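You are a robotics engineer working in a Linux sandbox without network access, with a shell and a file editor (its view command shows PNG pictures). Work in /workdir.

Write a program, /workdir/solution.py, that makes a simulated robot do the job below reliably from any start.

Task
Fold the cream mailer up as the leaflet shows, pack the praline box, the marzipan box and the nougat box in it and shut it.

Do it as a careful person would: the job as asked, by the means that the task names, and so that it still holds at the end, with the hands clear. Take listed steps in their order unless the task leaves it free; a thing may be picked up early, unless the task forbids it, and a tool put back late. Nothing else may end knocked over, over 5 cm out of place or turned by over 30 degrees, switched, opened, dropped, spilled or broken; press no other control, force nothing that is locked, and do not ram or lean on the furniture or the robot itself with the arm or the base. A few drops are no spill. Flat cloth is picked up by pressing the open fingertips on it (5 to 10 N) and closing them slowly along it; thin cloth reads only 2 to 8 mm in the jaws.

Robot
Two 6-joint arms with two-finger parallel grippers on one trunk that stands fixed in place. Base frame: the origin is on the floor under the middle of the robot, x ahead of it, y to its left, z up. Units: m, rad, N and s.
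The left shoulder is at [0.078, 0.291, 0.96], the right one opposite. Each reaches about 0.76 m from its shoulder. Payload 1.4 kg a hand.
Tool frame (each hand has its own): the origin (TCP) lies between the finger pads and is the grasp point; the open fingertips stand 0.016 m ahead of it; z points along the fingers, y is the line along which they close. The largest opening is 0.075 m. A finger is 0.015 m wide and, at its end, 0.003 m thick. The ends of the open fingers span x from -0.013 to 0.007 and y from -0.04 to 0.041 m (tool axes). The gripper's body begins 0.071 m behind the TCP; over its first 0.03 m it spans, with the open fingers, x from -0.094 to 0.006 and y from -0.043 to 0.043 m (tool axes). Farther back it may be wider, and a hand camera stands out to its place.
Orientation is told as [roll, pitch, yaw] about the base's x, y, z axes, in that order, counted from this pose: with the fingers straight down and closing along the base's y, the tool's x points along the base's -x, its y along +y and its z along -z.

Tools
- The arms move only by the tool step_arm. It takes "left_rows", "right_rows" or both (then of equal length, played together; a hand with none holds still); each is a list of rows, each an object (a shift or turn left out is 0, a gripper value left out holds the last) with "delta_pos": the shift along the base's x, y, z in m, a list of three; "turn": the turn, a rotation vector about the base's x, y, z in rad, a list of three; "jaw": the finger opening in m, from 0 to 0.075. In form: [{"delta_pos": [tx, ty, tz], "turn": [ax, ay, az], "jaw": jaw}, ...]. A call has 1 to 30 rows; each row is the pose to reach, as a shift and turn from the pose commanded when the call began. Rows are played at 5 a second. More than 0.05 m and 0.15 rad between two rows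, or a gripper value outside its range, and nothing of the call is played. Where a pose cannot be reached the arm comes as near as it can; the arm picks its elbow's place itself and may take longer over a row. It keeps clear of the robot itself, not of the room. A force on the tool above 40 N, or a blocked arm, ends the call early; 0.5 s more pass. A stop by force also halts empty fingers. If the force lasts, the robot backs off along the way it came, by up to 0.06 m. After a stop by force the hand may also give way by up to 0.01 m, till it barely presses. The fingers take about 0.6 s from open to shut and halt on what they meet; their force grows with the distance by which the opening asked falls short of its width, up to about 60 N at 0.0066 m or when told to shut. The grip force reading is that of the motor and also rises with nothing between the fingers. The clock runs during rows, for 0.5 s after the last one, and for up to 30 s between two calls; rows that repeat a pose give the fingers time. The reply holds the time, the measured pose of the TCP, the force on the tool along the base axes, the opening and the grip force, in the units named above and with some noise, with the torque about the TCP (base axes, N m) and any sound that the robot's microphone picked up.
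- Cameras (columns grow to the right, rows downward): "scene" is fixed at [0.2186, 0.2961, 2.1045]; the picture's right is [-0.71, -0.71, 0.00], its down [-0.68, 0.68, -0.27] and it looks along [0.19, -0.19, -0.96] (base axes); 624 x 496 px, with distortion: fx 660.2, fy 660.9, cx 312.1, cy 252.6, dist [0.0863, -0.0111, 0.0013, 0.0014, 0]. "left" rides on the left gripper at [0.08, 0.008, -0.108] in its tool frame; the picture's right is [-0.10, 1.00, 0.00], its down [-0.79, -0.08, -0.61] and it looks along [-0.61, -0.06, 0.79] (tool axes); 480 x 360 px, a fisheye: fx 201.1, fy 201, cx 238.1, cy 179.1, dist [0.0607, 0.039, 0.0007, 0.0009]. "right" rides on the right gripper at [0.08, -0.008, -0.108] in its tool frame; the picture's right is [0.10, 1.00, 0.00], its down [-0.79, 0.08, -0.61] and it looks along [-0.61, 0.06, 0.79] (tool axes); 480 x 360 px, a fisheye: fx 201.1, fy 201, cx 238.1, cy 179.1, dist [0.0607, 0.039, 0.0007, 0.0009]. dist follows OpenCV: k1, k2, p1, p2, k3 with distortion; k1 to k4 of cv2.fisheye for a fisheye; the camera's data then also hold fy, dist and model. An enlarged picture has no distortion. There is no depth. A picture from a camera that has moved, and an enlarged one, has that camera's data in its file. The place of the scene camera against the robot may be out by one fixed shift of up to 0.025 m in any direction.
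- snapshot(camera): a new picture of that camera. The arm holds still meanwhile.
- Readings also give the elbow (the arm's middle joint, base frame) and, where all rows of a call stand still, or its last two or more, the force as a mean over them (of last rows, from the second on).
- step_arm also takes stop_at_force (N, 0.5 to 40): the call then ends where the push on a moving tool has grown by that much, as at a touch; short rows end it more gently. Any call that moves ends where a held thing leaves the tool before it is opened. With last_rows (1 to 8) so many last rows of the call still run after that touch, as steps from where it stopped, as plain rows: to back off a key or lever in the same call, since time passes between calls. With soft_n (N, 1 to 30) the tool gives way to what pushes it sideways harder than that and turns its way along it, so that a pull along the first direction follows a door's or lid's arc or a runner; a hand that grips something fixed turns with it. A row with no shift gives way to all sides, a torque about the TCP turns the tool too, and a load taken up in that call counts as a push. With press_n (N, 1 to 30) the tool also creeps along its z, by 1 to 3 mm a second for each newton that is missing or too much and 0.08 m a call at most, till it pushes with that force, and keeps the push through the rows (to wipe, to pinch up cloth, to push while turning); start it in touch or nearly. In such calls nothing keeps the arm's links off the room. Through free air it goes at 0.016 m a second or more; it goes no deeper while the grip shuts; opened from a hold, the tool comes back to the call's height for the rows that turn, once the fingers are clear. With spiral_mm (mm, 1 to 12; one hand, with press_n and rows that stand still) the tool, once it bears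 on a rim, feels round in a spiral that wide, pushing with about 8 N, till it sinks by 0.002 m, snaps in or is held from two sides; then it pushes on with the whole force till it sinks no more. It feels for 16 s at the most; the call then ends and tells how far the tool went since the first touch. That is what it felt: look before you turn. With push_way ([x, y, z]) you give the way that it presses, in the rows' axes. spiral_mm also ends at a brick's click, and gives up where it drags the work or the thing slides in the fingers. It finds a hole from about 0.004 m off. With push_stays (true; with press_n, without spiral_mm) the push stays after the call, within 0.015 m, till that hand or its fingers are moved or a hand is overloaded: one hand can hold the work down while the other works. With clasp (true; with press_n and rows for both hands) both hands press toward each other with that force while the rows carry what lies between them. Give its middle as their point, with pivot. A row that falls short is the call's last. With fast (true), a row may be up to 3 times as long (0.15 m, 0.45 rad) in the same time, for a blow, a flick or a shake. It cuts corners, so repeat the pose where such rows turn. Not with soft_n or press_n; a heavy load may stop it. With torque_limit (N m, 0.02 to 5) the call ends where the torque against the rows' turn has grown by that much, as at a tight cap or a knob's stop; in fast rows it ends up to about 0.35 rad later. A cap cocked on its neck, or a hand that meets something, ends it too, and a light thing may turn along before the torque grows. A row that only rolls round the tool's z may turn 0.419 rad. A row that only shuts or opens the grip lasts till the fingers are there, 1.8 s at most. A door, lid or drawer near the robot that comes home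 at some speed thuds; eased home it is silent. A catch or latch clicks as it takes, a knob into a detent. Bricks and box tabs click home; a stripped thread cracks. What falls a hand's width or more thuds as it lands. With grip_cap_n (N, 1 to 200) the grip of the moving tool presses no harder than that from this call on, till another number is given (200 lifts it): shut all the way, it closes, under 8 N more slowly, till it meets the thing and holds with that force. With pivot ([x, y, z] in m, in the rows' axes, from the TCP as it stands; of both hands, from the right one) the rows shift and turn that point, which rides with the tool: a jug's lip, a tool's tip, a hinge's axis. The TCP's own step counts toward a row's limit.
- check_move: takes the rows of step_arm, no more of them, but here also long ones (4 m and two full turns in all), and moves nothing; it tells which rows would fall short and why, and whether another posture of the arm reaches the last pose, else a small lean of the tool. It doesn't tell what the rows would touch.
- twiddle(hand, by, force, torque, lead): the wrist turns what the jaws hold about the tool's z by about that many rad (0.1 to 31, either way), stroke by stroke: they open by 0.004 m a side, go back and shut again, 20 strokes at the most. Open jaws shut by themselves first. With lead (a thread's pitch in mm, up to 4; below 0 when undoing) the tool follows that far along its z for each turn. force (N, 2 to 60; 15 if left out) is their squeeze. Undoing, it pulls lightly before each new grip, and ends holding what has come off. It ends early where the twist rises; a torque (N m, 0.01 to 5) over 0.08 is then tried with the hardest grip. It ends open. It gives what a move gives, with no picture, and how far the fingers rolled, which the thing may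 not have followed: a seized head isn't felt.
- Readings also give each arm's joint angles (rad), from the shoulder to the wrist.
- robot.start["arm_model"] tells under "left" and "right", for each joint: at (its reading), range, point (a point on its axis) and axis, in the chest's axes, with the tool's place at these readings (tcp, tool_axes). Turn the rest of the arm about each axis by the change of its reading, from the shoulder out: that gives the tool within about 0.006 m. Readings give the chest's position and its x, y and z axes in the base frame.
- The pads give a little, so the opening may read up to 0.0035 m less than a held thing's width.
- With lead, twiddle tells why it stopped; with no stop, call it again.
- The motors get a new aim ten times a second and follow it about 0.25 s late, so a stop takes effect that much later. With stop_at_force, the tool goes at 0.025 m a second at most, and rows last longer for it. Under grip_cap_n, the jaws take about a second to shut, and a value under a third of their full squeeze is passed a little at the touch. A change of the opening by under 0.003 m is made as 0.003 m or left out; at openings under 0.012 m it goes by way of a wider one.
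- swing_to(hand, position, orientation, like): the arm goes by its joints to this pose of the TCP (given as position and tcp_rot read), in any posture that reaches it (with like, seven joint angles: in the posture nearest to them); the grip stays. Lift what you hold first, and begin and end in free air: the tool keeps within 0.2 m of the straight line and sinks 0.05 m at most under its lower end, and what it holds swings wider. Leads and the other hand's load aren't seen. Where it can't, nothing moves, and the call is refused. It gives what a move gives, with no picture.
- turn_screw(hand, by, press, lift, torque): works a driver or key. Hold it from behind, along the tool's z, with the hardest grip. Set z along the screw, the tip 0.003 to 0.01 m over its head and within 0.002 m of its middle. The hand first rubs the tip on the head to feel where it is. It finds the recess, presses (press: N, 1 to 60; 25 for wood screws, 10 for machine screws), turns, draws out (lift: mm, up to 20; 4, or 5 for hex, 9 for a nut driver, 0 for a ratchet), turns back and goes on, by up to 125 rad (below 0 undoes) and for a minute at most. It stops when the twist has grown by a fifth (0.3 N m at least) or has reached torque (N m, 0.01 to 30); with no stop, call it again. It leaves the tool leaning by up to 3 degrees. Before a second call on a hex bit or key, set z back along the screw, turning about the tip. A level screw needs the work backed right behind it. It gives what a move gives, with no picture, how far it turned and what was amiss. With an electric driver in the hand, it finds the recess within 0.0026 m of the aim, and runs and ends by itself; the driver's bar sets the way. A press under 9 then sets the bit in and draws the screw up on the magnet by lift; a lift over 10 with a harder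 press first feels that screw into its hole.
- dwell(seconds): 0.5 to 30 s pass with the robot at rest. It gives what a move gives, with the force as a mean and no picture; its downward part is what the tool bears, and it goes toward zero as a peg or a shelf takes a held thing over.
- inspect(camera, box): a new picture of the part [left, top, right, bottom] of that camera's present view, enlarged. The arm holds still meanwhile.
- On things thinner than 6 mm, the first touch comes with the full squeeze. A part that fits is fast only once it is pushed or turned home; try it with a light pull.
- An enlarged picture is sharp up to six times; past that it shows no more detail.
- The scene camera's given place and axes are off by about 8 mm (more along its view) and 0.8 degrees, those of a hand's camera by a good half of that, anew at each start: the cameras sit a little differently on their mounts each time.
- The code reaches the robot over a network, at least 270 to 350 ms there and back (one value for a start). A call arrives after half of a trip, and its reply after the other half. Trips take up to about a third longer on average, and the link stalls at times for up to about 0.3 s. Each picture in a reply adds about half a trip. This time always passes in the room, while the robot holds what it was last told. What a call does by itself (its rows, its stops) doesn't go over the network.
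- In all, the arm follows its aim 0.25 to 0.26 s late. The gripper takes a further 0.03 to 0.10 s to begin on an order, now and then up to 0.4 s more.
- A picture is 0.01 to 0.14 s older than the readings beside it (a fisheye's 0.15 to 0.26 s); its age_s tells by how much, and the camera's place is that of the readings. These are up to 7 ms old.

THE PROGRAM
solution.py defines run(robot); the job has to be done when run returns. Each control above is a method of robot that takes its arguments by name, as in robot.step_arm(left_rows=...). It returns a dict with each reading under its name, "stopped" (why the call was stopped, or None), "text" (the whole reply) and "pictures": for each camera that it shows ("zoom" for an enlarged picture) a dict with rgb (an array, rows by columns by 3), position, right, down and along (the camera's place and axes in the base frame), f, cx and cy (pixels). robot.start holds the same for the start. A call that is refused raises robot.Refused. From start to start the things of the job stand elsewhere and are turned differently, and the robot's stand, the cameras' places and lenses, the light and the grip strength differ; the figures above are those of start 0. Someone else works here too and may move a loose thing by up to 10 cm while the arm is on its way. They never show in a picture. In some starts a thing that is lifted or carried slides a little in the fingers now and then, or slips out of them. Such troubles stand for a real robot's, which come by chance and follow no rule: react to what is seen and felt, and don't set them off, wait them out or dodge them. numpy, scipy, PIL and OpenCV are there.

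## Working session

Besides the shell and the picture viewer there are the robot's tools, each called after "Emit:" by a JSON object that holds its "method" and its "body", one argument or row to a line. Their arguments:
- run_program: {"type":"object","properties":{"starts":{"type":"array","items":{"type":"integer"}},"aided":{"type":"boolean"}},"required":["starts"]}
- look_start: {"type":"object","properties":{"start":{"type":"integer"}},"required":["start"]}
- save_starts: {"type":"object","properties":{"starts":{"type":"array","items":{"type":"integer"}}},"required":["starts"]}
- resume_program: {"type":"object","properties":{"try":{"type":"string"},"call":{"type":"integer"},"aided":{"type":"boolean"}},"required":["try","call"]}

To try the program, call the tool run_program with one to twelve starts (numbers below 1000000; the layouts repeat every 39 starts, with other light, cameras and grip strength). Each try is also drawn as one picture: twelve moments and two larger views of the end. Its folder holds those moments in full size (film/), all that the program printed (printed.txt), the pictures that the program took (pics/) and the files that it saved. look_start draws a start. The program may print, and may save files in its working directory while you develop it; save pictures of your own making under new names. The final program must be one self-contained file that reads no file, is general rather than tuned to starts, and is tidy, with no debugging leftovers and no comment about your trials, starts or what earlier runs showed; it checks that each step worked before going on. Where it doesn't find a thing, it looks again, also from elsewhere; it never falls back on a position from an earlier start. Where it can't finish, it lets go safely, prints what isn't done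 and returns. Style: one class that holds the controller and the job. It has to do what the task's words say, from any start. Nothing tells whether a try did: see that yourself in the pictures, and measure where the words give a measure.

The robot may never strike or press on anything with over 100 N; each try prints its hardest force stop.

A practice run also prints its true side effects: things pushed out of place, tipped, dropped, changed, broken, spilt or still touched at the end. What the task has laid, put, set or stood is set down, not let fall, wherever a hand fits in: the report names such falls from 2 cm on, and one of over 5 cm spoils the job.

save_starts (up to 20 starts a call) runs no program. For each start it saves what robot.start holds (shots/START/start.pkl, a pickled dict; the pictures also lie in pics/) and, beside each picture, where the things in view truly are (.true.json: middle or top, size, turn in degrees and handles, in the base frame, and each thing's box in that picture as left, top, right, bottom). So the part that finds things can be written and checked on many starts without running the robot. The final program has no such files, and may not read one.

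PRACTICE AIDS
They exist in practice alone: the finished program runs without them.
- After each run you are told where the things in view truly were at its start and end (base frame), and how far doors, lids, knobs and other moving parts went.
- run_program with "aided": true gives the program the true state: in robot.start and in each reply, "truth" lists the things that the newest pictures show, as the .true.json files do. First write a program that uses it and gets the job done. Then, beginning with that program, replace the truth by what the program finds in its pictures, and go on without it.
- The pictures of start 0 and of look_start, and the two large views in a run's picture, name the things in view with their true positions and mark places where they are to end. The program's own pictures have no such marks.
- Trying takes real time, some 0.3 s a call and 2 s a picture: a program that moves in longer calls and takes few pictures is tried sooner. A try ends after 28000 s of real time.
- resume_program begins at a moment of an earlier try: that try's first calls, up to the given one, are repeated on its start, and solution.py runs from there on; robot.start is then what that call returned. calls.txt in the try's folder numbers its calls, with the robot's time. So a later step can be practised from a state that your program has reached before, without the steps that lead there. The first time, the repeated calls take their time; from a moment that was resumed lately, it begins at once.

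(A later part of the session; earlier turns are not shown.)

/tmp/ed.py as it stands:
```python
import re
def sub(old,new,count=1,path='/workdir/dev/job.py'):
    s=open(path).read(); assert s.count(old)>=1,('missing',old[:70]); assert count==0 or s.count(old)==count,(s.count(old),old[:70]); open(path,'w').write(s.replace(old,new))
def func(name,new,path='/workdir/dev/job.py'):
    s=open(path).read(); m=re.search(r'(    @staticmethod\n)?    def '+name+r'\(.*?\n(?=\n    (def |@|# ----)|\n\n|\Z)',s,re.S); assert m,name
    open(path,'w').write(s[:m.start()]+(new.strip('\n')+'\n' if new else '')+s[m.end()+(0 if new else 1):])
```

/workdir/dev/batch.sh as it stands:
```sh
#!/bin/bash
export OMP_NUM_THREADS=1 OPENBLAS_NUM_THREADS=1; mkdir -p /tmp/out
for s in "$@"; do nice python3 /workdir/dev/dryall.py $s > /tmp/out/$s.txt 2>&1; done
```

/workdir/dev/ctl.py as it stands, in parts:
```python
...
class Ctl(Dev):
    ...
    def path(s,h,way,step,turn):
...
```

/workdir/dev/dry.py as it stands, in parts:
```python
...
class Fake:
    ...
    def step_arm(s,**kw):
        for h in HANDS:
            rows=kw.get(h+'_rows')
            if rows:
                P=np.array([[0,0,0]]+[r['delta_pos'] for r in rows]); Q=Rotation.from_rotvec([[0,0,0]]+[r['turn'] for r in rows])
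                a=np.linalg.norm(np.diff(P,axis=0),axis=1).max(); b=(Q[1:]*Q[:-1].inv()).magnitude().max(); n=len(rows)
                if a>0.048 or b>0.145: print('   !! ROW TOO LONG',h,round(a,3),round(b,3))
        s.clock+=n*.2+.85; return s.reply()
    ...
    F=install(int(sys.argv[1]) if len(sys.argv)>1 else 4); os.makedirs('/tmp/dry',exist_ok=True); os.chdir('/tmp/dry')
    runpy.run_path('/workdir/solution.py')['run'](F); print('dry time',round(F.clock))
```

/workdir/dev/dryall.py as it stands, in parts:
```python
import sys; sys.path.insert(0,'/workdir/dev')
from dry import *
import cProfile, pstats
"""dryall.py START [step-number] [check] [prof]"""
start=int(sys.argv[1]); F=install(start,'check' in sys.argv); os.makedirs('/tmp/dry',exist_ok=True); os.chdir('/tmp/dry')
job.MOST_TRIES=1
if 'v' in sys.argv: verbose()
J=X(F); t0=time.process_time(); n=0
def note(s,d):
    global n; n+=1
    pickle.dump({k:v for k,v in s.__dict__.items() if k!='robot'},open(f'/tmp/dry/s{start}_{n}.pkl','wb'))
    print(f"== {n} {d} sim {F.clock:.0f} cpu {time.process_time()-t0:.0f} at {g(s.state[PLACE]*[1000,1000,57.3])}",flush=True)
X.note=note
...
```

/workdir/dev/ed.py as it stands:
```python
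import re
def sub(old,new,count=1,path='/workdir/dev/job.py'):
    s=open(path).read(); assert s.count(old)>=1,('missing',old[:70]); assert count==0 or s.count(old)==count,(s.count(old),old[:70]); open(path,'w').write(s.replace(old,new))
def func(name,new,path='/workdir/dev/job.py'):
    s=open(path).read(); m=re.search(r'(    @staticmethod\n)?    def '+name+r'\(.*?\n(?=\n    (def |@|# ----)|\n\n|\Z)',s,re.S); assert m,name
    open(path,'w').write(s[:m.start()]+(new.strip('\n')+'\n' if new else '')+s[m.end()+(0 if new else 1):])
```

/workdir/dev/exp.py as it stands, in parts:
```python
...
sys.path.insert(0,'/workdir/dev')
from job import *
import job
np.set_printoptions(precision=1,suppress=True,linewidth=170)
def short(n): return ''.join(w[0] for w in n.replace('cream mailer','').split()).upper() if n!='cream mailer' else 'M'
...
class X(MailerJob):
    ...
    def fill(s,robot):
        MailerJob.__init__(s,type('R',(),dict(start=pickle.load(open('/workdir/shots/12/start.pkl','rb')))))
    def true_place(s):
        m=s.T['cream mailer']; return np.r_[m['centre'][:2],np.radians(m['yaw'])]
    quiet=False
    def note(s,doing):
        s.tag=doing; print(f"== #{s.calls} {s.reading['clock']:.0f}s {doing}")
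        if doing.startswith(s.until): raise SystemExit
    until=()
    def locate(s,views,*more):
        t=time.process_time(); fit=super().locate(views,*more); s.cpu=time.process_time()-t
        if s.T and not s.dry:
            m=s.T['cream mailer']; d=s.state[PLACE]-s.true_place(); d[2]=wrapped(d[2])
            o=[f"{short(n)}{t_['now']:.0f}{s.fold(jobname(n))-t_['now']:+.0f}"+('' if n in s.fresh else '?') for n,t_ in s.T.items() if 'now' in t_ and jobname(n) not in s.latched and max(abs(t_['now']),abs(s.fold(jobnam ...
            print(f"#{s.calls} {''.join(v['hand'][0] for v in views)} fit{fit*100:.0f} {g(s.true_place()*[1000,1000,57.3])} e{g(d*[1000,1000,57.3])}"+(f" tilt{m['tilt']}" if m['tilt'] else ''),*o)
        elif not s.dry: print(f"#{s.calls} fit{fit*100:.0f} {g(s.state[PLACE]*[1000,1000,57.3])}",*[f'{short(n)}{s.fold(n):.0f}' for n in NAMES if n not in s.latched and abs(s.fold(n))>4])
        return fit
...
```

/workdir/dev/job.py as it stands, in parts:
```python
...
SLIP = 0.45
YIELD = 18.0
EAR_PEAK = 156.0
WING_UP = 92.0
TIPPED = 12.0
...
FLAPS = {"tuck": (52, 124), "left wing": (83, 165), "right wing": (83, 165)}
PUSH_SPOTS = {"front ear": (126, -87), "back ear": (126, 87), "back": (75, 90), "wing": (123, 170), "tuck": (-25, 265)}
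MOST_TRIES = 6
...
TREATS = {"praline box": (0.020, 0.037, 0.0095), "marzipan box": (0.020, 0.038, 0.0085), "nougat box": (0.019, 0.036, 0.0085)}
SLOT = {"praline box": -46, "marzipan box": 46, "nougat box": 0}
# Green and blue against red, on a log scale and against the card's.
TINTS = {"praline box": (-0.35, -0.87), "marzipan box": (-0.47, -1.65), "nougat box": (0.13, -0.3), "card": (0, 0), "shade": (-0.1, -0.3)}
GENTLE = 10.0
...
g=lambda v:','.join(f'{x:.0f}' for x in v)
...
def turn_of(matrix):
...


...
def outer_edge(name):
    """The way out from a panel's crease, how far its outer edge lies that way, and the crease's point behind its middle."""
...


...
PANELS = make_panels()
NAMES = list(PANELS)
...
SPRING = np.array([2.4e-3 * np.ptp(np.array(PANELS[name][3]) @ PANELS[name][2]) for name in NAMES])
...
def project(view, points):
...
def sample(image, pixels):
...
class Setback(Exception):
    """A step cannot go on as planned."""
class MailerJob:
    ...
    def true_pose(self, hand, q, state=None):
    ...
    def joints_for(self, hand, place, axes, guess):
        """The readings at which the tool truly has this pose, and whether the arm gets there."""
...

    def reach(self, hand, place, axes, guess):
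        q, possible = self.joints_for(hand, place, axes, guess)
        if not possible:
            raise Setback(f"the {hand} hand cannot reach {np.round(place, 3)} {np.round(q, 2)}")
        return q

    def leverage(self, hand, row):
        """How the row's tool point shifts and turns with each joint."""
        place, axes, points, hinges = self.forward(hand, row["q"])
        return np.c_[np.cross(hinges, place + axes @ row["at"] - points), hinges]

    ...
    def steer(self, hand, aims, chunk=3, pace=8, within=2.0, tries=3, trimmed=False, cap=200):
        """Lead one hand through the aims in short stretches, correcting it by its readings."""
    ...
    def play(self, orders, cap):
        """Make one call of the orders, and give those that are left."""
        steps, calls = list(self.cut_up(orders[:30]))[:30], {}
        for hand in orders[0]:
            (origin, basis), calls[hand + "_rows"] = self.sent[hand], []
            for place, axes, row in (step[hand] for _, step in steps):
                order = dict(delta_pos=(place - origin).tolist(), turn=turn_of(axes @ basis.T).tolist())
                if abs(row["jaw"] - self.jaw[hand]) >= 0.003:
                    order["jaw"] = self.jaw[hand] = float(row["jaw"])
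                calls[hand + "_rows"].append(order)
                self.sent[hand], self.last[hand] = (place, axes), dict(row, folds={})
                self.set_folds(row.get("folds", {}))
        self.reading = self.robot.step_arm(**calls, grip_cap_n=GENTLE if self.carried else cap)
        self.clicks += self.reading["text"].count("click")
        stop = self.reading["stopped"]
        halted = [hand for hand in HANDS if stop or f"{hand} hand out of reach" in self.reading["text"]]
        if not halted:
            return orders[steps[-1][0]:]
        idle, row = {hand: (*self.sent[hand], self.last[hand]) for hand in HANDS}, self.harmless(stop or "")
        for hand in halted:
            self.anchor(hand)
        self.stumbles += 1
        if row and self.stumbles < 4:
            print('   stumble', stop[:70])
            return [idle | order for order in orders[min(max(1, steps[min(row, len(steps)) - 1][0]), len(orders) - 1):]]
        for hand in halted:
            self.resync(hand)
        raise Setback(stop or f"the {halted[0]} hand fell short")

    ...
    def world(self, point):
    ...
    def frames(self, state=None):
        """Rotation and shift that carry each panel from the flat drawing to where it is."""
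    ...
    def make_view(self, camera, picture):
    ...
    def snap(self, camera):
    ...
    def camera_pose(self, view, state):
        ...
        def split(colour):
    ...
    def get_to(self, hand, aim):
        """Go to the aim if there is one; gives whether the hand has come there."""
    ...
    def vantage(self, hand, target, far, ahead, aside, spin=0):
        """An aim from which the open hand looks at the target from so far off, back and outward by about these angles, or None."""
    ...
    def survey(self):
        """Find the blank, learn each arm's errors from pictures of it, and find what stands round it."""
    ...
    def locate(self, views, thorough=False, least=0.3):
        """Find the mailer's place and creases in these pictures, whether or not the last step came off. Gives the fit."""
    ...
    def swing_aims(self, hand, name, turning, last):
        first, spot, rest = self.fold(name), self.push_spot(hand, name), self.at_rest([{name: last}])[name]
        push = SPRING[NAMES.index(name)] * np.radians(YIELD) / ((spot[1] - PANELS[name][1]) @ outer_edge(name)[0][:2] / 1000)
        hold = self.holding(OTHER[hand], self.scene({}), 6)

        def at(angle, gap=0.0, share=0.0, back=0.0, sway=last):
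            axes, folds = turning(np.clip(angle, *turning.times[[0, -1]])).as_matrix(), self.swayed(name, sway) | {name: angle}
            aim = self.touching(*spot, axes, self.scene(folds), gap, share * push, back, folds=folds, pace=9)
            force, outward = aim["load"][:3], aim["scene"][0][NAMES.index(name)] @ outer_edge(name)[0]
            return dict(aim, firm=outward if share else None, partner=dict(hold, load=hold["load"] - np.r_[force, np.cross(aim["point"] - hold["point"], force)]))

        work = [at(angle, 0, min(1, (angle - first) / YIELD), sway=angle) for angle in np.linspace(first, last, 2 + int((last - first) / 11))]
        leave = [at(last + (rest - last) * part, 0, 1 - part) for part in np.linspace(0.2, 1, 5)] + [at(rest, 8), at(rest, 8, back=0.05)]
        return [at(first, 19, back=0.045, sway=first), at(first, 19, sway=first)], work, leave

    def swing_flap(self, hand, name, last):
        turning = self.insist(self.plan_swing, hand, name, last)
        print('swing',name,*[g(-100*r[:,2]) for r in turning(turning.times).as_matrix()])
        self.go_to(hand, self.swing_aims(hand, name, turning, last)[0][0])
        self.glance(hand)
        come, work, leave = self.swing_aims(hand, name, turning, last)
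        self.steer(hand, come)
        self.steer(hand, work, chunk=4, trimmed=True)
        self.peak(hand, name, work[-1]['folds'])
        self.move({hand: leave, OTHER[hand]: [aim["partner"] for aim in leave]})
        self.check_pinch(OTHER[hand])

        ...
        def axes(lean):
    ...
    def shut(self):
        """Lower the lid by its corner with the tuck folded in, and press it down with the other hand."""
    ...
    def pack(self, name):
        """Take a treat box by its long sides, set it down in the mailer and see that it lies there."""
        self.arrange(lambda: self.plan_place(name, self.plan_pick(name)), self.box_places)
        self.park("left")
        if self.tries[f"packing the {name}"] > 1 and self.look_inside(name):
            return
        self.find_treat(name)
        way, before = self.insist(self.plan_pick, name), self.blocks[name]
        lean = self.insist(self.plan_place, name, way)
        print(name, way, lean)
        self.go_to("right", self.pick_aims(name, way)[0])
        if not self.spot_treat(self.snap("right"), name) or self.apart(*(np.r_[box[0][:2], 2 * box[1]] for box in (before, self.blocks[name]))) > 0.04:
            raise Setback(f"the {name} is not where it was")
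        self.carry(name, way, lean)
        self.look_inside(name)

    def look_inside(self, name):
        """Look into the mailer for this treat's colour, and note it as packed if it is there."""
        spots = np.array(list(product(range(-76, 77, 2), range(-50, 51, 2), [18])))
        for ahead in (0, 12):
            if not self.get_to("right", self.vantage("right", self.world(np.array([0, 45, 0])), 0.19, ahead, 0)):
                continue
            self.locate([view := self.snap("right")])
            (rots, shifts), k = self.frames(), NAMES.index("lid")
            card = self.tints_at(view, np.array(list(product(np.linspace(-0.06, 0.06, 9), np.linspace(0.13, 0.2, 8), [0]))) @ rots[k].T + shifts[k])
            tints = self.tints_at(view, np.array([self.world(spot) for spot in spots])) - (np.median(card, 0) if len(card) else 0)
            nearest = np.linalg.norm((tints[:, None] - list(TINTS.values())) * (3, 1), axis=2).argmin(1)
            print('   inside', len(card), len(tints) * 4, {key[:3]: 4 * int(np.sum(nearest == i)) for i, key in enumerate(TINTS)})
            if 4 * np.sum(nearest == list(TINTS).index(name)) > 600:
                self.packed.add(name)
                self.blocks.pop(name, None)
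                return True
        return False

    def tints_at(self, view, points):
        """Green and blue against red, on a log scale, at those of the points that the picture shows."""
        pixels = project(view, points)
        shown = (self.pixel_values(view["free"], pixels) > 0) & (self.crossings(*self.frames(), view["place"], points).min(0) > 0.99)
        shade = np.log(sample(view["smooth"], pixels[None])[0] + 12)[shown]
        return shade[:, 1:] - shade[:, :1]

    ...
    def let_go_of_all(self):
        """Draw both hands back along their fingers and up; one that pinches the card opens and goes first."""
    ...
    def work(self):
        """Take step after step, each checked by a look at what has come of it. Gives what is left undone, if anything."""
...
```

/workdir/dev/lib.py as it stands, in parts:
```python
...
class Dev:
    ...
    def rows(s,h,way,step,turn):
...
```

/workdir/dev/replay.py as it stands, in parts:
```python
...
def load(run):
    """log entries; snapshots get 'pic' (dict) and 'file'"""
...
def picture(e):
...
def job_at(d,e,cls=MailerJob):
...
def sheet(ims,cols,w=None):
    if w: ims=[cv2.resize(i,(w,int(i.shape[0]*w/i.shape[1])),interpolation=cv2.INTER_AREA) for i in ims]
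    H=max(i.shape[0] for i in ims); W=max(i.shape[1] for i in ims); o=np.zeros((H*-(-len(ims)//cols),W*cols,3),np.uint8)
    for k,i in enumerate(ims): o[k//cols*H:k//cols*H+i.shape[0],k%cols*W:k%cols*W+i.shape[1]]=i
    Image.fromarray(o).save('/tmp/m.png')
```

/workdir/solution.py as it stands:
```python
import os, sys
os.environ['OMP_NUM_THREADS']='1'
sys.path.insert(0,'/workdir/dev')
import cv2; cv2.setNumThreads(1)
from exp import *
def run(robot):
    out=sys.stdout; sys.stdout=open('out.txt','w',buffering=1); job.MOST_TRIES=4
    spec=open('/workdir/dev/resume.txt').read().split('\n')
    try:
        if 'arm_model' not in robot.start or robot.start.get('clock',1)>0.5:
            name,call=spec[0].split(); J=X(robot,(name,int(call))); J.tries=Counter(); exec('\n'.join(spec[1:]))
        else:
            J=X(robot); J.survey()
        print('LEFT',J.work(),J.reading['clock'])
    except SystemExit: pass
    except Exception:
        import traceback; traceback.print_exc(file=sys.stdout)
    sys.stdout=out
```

```bash
cd /workdir; cat > /tmp/e1.py <<'E'
import sys; sys.path.insert(0,'/workdir/dev')
from ed import *
func('reach','''    def reach(self, hand, place, axes, guess):
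        """The readings for this pose, or for one that falls a few millimetres short of it."""
        q, possible = self.joints_for(hand, place, axes, guess)
        if not possible:
            q = np.clip(q, *(self.chain[hand]["limits"] + (0.02, -0.02)).T)
            nearest, rot = self.true_pose(hand, q)
            if np.linalg.norm(np.r_[nearest - place, 0.1 * turn_of(rot @ axes.T)]) > 0.01:
                raise Setback(f"the {hand} hand cannot reach {np.round(place, 3)}")
        return q
''')
sub('''        push = SPRING[NAMES.index(name)] * np.radians(YIELD) / ((spot[1] - PANELS[name][1]) @ outer_edge(name)[0][:2] / 1000)
''','''        lever = (spot[1] - PANELS[name][1]) @ outer_edge(name)[0][:2] / 1000
        push = SPRING[NAMES.index(name)] * np.radians(TUCK_YIELD if name == "tuck" else YIELD) / lever
''')
sub('''            return dict(aim, firm=outward if share else None, partner''','''            return dict(aim, firm=outward if share and name != "tuck" else None, partner''')
sub('''self.steer(hand, work, chunk=4, trimmed=True)''','''self.steer(hand, work, chunk=2 if name == "tuck" else 4, trimmed=True)''')
sub('''YIELD = 18.0
''','''YIELD = 18.0
TUCK_YIELD = 30.0
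''')
sub('''"tuck": (-25, 265)''','''"tuck": (-25, 266)''')
E
python3 /tmp/e1.py; grep -h -B1 "inside" runs/06[4-7]*/out.txt | grep -v "^--" | cut -c1-150; grep -n "TINTS" dev/job.py | cut -c1-120; python3 - <<'E'
import pickle
L=pickle.load(open('/workdir/dev/layouts.pkl','rb')); print({k:v for k,v in L[0]['praline box'].items()})
E
```

```text
#370 r fit68 406,119,-86 e-8,-3,-0 L-29+0 RLW6-0
   inside 62 15140 {'pra': 4132, 'mar': 1320, 'nou': 0, 'car': 5948, 'sha': 3740}
#396 r fit73 409,122,-82 e-7,-2,-1 L-29-0 RLW3+3
   inside 64 15124 {'pra': 4612, 'mar': 3856, 'nou': 0, 'car': 3696, 'sha': 2960}
#421 r fit75 409,122,-82 e-8,-0,-0 L-29-0 RLW3+2
   inside 64 15136 {'pra': 5412, 'mar': 4256, 'nou': 0, 'car': 2956, 'sha': 2512}
#423 r fit81 409,122,-82 e-7,0,-1 L-29-0 RLW3+2
   inside 62 13948 {'pra': 4064, 'mar': 3668, 'nou': 0, 'car': 4112, 'sha': 2104}
#444 r fit78 409,122,-83 e-6,-2,0 L-29-0 RLW3+2
   inside 67 15128 {'pra': 4056, 'mar': 4288, 'nou': 2476, 'car': 780, 'sha': 3528}
#289 r fit62 397,107,-84 e7,-0,-0 L-26-0
   inside 65 15124 {'pra': 2828, 'mar': 508, 'nou': 0, 'car': 5232, 'sha': 6556}
#316 r fit77 397,107,-84 e8,-1,0 L-26-0
   inside 65 15116 {'pra': 3832, 'mar': 3376, 'nou': 0, 'car': 2888, 'sha': 5020}
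#345 r fit73 397,108,-84 e8,-0,0 L-26-0
   inside 65 15128 {'pra': 3828, 'mar': 3220, 'nou': 3332, 'car': 672, 'sha': 4076}
63:TINTS = {"praline box": (-0.35, -0.87), "marzipan box": (-0.47, -1.65), "nougat box": (0.13, -0.3), "card": (0, 0), "
2253:            nearest = np.linalg.norm((tints[:, None] - list(TINTS.values())) * (3, 1), axis=2).argmin(1)
2254:            print('   inside', len(card), len(tints) * 4, {key[:3]: 4 * int(np.sum(nearest == i)) for i, key in enu
2255:            if 4 * np.sum(nearest == list(TINTS).index(name)) > 600:
{'name': 'praline box', 'centre': [0.468, -0.24, 0.739], 'size': [0.04, 0.074, 0.019], 'yaw': 34.0, 'tilt': 0, 'foot_top_z': [0.73, 0.749], 'box': [100, 176, 122, 201]}
```

```bash
cd /workdir; sed -n '/def make_view/,/def camera_pose/p' dev/job.py; cat dev/replay.py | head -40; cat > /tmp/t4.py <<'E'
import sys; sys.path.insert(0,'/workdir/dev')
from replay import *
ims=[]
for run,calls in(('064_start0',(370,396,423,444)),('064_start28',(289,316,345))):
    d,L=load(run)
    for c in calls:
        e=[e for e in L if e['call']==c][0]; e2=[x for x in L if x['call']==c+1][0]; J=job_at(d,e,X); J.state=e2['state']; view=J.make_view('right',picture(e)); view["place"], view["axes"] = J.camera_pose(view, J.state)
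        U,V=np.meshgrid(np.arange(-78,79,2),np.arange(52,-53,-2)); P=np.array([J.world(np.array([u,v,19.])) for u,v in zip(U.ravel(),V.ravel())])
        (rots, shifts), k = J.frames(), NAMES.index("lid")
        card = J.tints_at(view, np.array(list(product(np.linspace(-0.06, 0.06, 9), np.linspace(0.13, 0.2, 8), [0]))) @ rots[k].T + shifts[k])
        px=project(view,P); rgb=sample(view['smooth'],px[None])[0]; sh=np.log(rgb+12); t=sh[:,1:]-sh[:,:1]-np.median(card,0)
        n=np.linalg.norm((t[:, None] - list(TINTS.values())) * (3, 1), axis=2).argmin(1)
        col=np.array([[120,60,20],[255,140,0],[0,200,0],[255,255,220],[130,130,130]],np.uint8)[n].reshape(*U.shape,3)
        ims.append(cv2.resize(np.vstack([np.uint8(np.clip(rgb,0,255)).reshape(*U.shape,3),col]),None,fx=3,fy=3,interpolation=cv2.INTER_NEAREST))
while len(ims)%4: ims.append(ims[0]*0)
cv2.imwrite('/tmp/m.png',np.vstack([np.hstack(ims[i:i+4]) for i in range(0,len(ims),4)])[...,::-1])
E
python3 /tmp/t4.py
```

```text
    def make_view(self, camera, picture):
        view = dict(picture, hand=camera if camera in HANDS else None, place=np.array(picture["position"]),
                    axes=turn(turn_of(np.c_[picture["right"], picture["down"], picture["along"]])))
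        view["smooth"] = cv2.GaussianBlur(picture["rgb"].astype(np.float32), (0, 0), 0.7)
        if view["hand"]:
            axes = view["axes"] @ self.mount[camera][1].T
            view["q"] = self.inverse(camera, view["place"] - axes @ self.mount[camera][0], axes, self.last[camera]["q"])[0]
            view["jaw"] = self.reading[camera + "_width"]
            view["place"], view["axes"] = self.camera_pose(view, self.state)
        view["free"] = self.unhidden(view)
        return view

    def unhidden(self, view):
        """The pixels that neither the lens's rim nor an arm takes up."""
        free = np.zeros(view["rgb"].shape[:2], np.uint8)
        cv2.circle(free, (int(view["cx"]), int(view["cy"])), int(1.2 * view["f"]), 1, -1)
        for hand in HANDS:
            points = self.body(hand, view["q"] if hand == view["hand"] else self.read_joints(hand), self.reading[hand + "_width"])
            glove, ahead = points[:len(HAND)], unit(points - view["place"]) @ view["axes"][:, 2] > 0
            parts = [HAND_SIDE[:, 1] > 0, HAND_SIDE[:, 1] < 0, (HAND_SIDE[:, 1] == 0) & (HAND[:, 0] < 0.01)]
            parts = [glove[part & ahead[:len(HAND)]] for part in parts]
            if hand != view["hand"]:
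                parts += [glove[(HAND[:, 0] > 0.01) & ahead[:len(HAND)]], points[len(HAND):][ahead[len(HAND):]]]
            for part in parts:
                if len(part) > 2:
                    cv2.fillConvexPoly(free, cv2.convexHull(np.int32(project(view, part))), 0)
        return cv2.erode(free, np.ones((7, 7)), borderValue=0)

    def snap(self, camera):
        return self.make_view(camera, self.robot.snapshot(camera=camera)["pictures"][camera])

    def camera_pose(self, view, state):
import sys,json; sys.path.insert(0,'/workdir/dev')
from exp import *
from PIL import Image
def load(run):
    """log entries; snapshots get 'pic' (dict) and 'file'"""
    d=glob.glob(f'/workdir/runs/{run}*')[0]; L=readlog(d+'/log.pkl'); files=[f for f in sorted(glob.glob(d+'/pics/*.png')) if not f.split('/')[-1].startswith('000')]
    shots=[e for e in L if e['name'] in('snapshot','inspect')]; files=files[len(files)-len(shots):]
    for e,f in zip(shots,files):
        e['file']=f; e['cam']=f[:-4].split('_')[-1]
    return d,L
def picture(e):
    p=json.load(open(e['file'][:-4]+'.json')); p['rgb']=np.array(Image.open(e['file']).convert('RGB')); return p
def job_at(d,e,cls=MailerJob):
    J=cls.__new__(cls); J.__dict__.update(e['all'] if 'all' in e else pickle.load(open(sorted(glob.glob(d+'/*.pkl')+glob.glob('/workdir/runs/*_'+d.split('_')[-1]+'/*.pkl'),key=lambda f:'log.pkl' in f)[0],'rb')))
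    J.state=e['state'].copy(); J.lens=e['lens']; J.last=e['last']; J.reading=e['reading']; J.T=e['T']; J.blocks=J.blocks if isinstance(J.blocks,dict) else {}
    if e['cov'] is not None: J.cov=e['cov'].astype(float)
    return J
def overlay(J,v,scale=2,box=None,title='',state=None,extra=()):
    im=cv2.resize(v['rgb'],None,fx=scale,fy=scale,interpolation=cv2.INTER_CUBIC); rots,shifts=J.frames(state)
    pts=J.edges_in_sight(v,J.state if state is None else state)[1]
    if 'free' in v: im=np.uint8(im*(.6+.4*cv2.resize(v['free'],im.shape[1::-1]))[...,None])
    def dot(P,c):
        for x,y in (project(v,P)+.5)*scale-.5:
            if 0<=x<im.shape[1] and 0<=y<im.shape[0]: cv2.circle(im,(int(x*16),int(y*16)),14,c,-1,cv2.LINE_AA,4)
    dot(pts,(255,0,0))
    if v.get('hand'):
        h=v['hand']; R=v['axes']@J.lens[h][1].T; p=v['place']-R@J.lens[h][0]; w=v['jaw']*500
        F=np.array([(6.5,s*(w+np.interp(z,(-40,-11,16),(18.6,6.6,1.9))),z) for s in(1,-1) for z in range(16,-41,-4)])/1000; dot(p+F@R.T,(0,255,0))
    for P,c in extra: dot(P,c)
    if box: im=im[box[1]*scale:box[3]*scale,box[0]*scale:box[2]*scale]
    im=np.ascontiguousarray(im); cv2.putText(im,title,(4,14),0,.5,(255,255,0),1,cv2.LINE_AA); return im
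def sheet(ims,cols,w=None):
    if w: ims=[cv2.resize(i,(w,int(i.shape[0]*w/i.shape[1])),interpolation=cv2.INTER_AREA) for i in ims]
    H=max(i.shape[0] for i in ims); W=max(i.shape[1] for i in ims); o=np.zeros((H*-(-len(ims)//cols),W*cols,3),np.uint8)
    for k,i in enumerate(ims): o[k//cols*H:k//cols*H+i.shape[0],k%cols*W:k%cols*W+i.shape[1]]=i
    Image.fromarray(o).save('/tmp/m.png')
```

View /tmp/m.png

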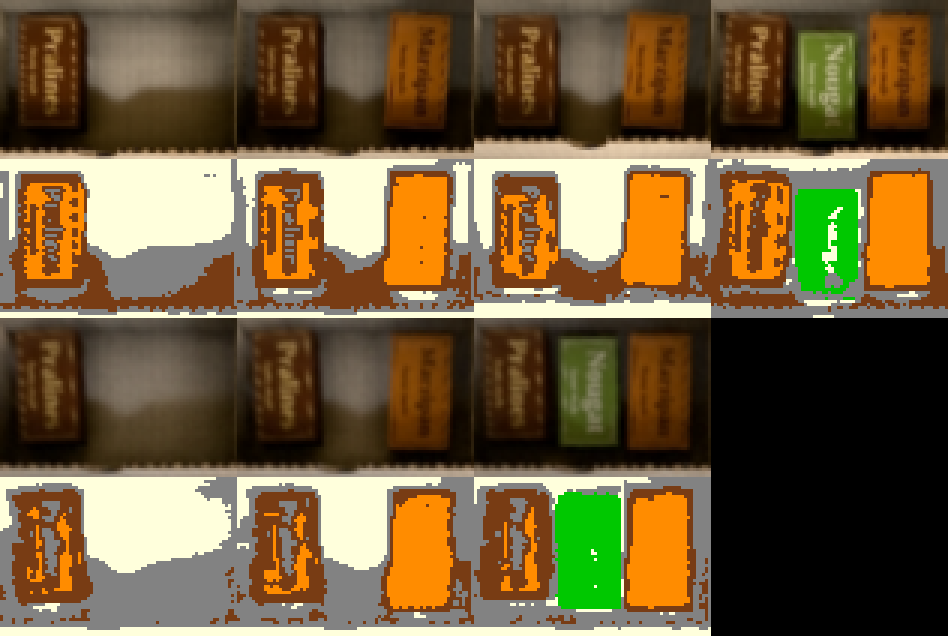

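```bash
cd /workdir; cat > /tmp/e1.py <<'E'
import sys; sys.path.insert(0,'/workdir/dev')
from ed import *
func('look_inside','''    def look_inside(self, name):
        """Look into the mailer, and note this treat as packed if its place there shows its colour."""
        spots = np.array(list(product(range(SLOT[name] - 16, SLOT[name] + 17, 2), range(-16, 35, 2), [20])))
        for ahead in (0, 12):
            if not self.get_to("right", self.vantage("right", self.world(np.array([0, 45, 0])), 0.19, ahead, 0)):
                continue
            self.locate([view := self.snap("right")])
            (rots, shifts), k = self.frames(), NAMES.index("lid")
            card = self.tints_at(view, np.array(list(product(np.linspace(-0.06, 0.06, 9), np.linspace(0.13, 0.2, 8), [0]))) @ rots[k].T + shifts[k])
            tints = self.tints_at(view, np.array([self.world(spot) for spot in spots]))
            if len(card) < 10 or len(tints) < 100:
                continue
            print('   inside', len(card), len(tints), g(100 * np.percentile(tints - np.median(card), (25, 50, 75))))
            if np.mean((tints - np.median(card)) / TINTS[name] > 1) > 0.35:
                self.packed.add(name)
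                self.blocks.pop(name, None)
                return True
        return False
''')
sub('''        """Green and blue against red, on a log scale, at those of the points that the picture shows."""''','''        """Green against red, on a log scale, at those of the points that the picture shows."""''')
sub('''        return shade[:, 1:] - shade[:, :1]''','''        return shade[:, 1] - shade[:, 0]''')
sub('''# Green and blue against red, on a log scale and against the card's.
TINTS = {"praline box": (-0.35, -0.87), "marzipan box": (-0.47, -1.65), "nougat box": (0.13, -0.3), "card": (0, 0), "shade": (-0.1, -0.3)}''',
'''# The least by which each treat's box is greener or redder than the card.
TINTS = {"praline box": -0.24, "marzipan box": -0.24, "nougat box": 0.07}''')
E
python3 /tmp/e1.py; cat > /tmp/t4.py <<'E'
import sys; sys.path.insert(0,'/workdir/dev')
from replay import *
for run,calls in(('064_start0',(370,396,423,444)),('064_start28',(289,316,345))):
    d,L=load(run)
    for c in calls:
        e=[e for e in L if e['call']==c][0]; e2=[x for x in L if x['call']==c+1][0]; J=job_at(d,e,X); J.state=e2['state']; view=J.make_view('right',picture(e))
        (rots, shifts), k = J.frames(), NAMES.index("lid")
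        card = J.tints_at(view, np.array(list(product(np.linspace(-0.06, 0.06, 9), np.linspace(0.13, 0.2, 8), [0]))) @ rots[k].T + shifts[k]); o=''
        for name in TREATS:
            spots = np.array(list(product(range(SLOT[name] - 16, SLOT[name] + 17, 2), range(-16, 35, 2), [20])))
            t=J.tints_at(view, np.array([J.world(spot) for spot in spots]))-np.median(card)
            o+=f" {name[:3]} {g(100*np.percentile(t,(10,50,90)))} f{np.mean(t/TINTS[name]>1):.2f}"
        print(c,o)
E
python3 /tmp/t4.py
```

```text
370  pra -56,-43,-22 f0.85 mar -14,-2,-1 f0.00 nou -8,-1,-0 f0.00
396  pra -56,-41,-21 f0.83 mar -52,-46,-42 f1.00 nou -10,-1,-0 f0.00
423  pra -55,-40,-20 f0.80 mar -51,-45,-41 f1.00 nou -3,-0,0 f0.00
444  pra -62,-49,-26 f0.95 mar -59,-53,-50 f1.00 nou 3,11,17 f0.74
289  pra -49,-35,-17 f0.73 mar -10,-3,-0 f0.00 nou -8,-0,1 f0.00
316  pra -49,-34,-17 f0.72 mar -50,-45,-42 f1.00 nou -11,-1,-0 f0.00
345  pra -50,-37,-17 f0.74 mar -51,-45,-43 f1.00 nou 10,18,23 f1.00
```

```bash
cd /workdir; sed -i 's/"nougat box": 0.07}/"nougat box": 0.05}/' dev/job.py
(dev/batch.sh 0 12 7 & dev/batch.sh 5 28 19; wait); for s in 0 12 7 5 28 19; do echo "-- $s"; grep "^front\|^crease\|^wing\|Setback\|LEFT\|tight\|Error" /tmp/out/$s.txt | cut -c1-130; done
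```

```text
-- 0
wing [ 17.2 -24.1  95.5] [ 17.  -34.   92.5] hold [-50. 181.   4.] 10.000000000000012
crease [420. 200. -92.] 75.0 [-65. -82.   4.] [-37.3 -48.6  79. ]
front [0.4 0.9 0. ] 76 112 hold [ 64. -12.   4.] [ 38.3 -33.3  86.2]
LEFT: None sim 981 cpu 67
-- 12
wing [ 17.2 -24.1  95.5] [ 17.  -34.   92.5] hold [-50. 181.   4.] 10.000000000000085
crease [420. 200. -92.] 75.0 [-65. -82.   4.] [-37.3 -48.6  79. ]
front [0.4 0.9 0. ] 76 112 hold [ 64. -12.   4.] [ 38.3 -33.3  86.2]
LEFT: None sim 955 cpu 62
-- 7
wing [ 17.2 -24.1  95.5] [ 17.  -34.   92.5] hold [-50. 181.   4.] 10.000000000000012
crease [420. 200. -92.] 75.0 [-65. -82.   4.] [-37.3 -48.6  79. ]
front [0.4 0.9 0. ] 76 112 hold [ 64. -12.   4.] [ 38.3 -33.3  86.2]
LEFT: None sim 1019 cpu 69
-- 5
wing [ 17.2 -24.1  95.5] [ 17.2 -24.1  95.5] hold [-50. 181.   4.] 10.00000000000005
crease [420. 200. -92.] 75.0 [-65. -82.   4.] [-37.3 -48.6  79. ]
front [0.4 0.9 0. ] 76 112 hold [ 64. -12.   4.] [ 38.3 -33.3  86.2]
LEFT: None sim 1043 cpu 69
-- 28
wing [ 17.2 -24.1  95.5] [ 17.2 -24.1  95.5] hold [-50. 181.   4.] 10.00000000000005
crease [420. 200. -92.] 75.0 [-65. -82.   4.] [-37.3 -48.6  79. ]
front [0.4 0.9 0. ] 76 112 hold [ 64. -12.   4.] [ 38.3 -33.3  86.2]
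LEFT: None sim 979 cpu 62
-- 19
wing [ 17.2 -24.1  95.5] [ 17.  -34.   92.5] hold [-50. 181.   4.] 10.000000000000085
crease [420. 200. -92.] 75.0 [-65. -82.   4.] [-37.3 -48.6  79. ]
front [0.4 0.9 0. ] 76 112 hold [ 64. -12.   4.] [ 38.3 -33.3  86.2]
LEFT: None sim 999 cpu 67
```

```bash
cd /workdir; cat > /tmp/e1.py <<'E'
import sys; sys.path.insert(0,'/workdir/dev')
from ed import *
sub('''        self.reading = self.robot.step_arm(**calls, grip_cap_n=GENTLE if self.carried else cap)
''','''        try:
            self.reading = self.robot.step_arm(**calls, grip_cap_n=GENTLE if self.carried else cap)
        except self.robot.Refused as refusal:
            self.reading = dict(self.reading, text="", stopped=str(refusal))
''')
s=open('/workdir/dev/job.py').read()
s+='''
    def do(self):
        """Do the job. Where it cannot be finished, let go and tell what is left."""
        undone = "finding the mailer and the treats"
        for _ in range(3):
            try:
                self.survey()
            except Setback as setback:
                print(f"Setback in {undone}: {setback}.")
                self.let_go_of_all()
            else:
                undone = self.work()
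                break
        self.let_go_of_all()
        print(f"Not done: {undone}, and all that follows it." if undone else "The mailer is folded, packed and shut.")
'''
open('/workdir/dev/job.py','w').write(s)
E
python3 /tmp/e1.py; cat > dev/build.py <<'E'
"""self-contained dev solution: job.py + logging subclass"""
job=open('/workdir/dev/job.py').read(); exp=open('/workdir/dev/exp.py').read()
exp=exp.replace("sys.path.insert(0,'/workdir/dev')\n",'').replace('from job import *\n','').replace('import job\n','')
tail='''
def run(robot):
    global MOST_TRIES
    cv2.setNumThreads(1); out=sys.stdout; sys.stdout=open('out.txt','w',buffering=1); MOST_TRIES=4; X.limit=%d
    try:
        if 'arm_model' not in robot.start or robot.start.get('clock',1)>0.5:
            spec=open('/workdir/dev/resume.txt').read().split('\\n')
            name,call=spec[0].split(); J=X(robot,(name,int(call))); J.tries=Counter(); X.limit=1e9; exec('\\n'.join(spec[1:]))
            print('LEFT',J.work())
        else:
            J=X(robot); J.do()
        print('END',J.reading['clock'])
    except SystemExit: print('CUT')
    except Exception:
        import traceback; traceback.print_exc(file=sys.stdout)
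    sys.stdout=out
'''
import sys
open('/workdir/solution.py','w').write('import os\nos.environ["OMP_NUM_THREADS"]="1"\n'+job+'\n\n'+exp+tail%(int(sys.argv[1]) if len(sys.argv)>1 else 1900))
E
sed -i 's/        if doing.startswith(s.until): raise SystemExit/        if doing.startswith(s.until) or s.reading["clock"]>s.limit and not doing.startswith(("shutting","folding")): raise SystemExit/; s/^    until=()/    until=(); limit=1e9/' dev/exp.py; python3 dev/build.py 1700; python3 -c "
import runpy; d=runpy.run_path('/workdir/solution.py'); print(d['run'], d['X'].limit)"; python3 - <<'E'
import pickle,numpy as np
L=pickle.load(open('/workdir/dev/layouts.pkl','rb'))
print(' '.join(f"{i}:{l['cream mailer']['centre'][0]*100:.0f},{l['cream mailer']['centre'][1]*100:.0f},{l['cream mailer']['yaw']:.0f}" for i,l in (L.items() if isinstance(L,dict) else enumerate(L))))
E
```

```text
<function run at 0x7fcfeda65260> 1000000000.0
0:49,24,-97 1:37,11,-78 2:45,25,-25 3:28,20,-80 4:37,6,-87 5:34,19,140 6:44,10,-92 7:48,5,22 8:44,9,-48 9:36,10,-40 10:43,11,-84 11:44,21,-94 12:42,17,-84 13:34,14,-99 14:39,21,-70 15:38,24,-18 16:43,6,-74 17:32,8,-73 18:49,18,-52 19:44,0,-62 20:41,23,-14 21:38,5,-16 22:36,28,-42 23:43,11,-80 24:50,31,42 25:43,17,-36 26:32,25,-82 27:40,17,-59 28:40,24,-155 29:38,13,-100 30:44,15,-67 31:49,11,-31 32:40,4,24 33:39,12,39 34:48,15,-119 35:36,11,-117 36:38,8,-69 37:43,9,-72 38:40,22,-77
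```

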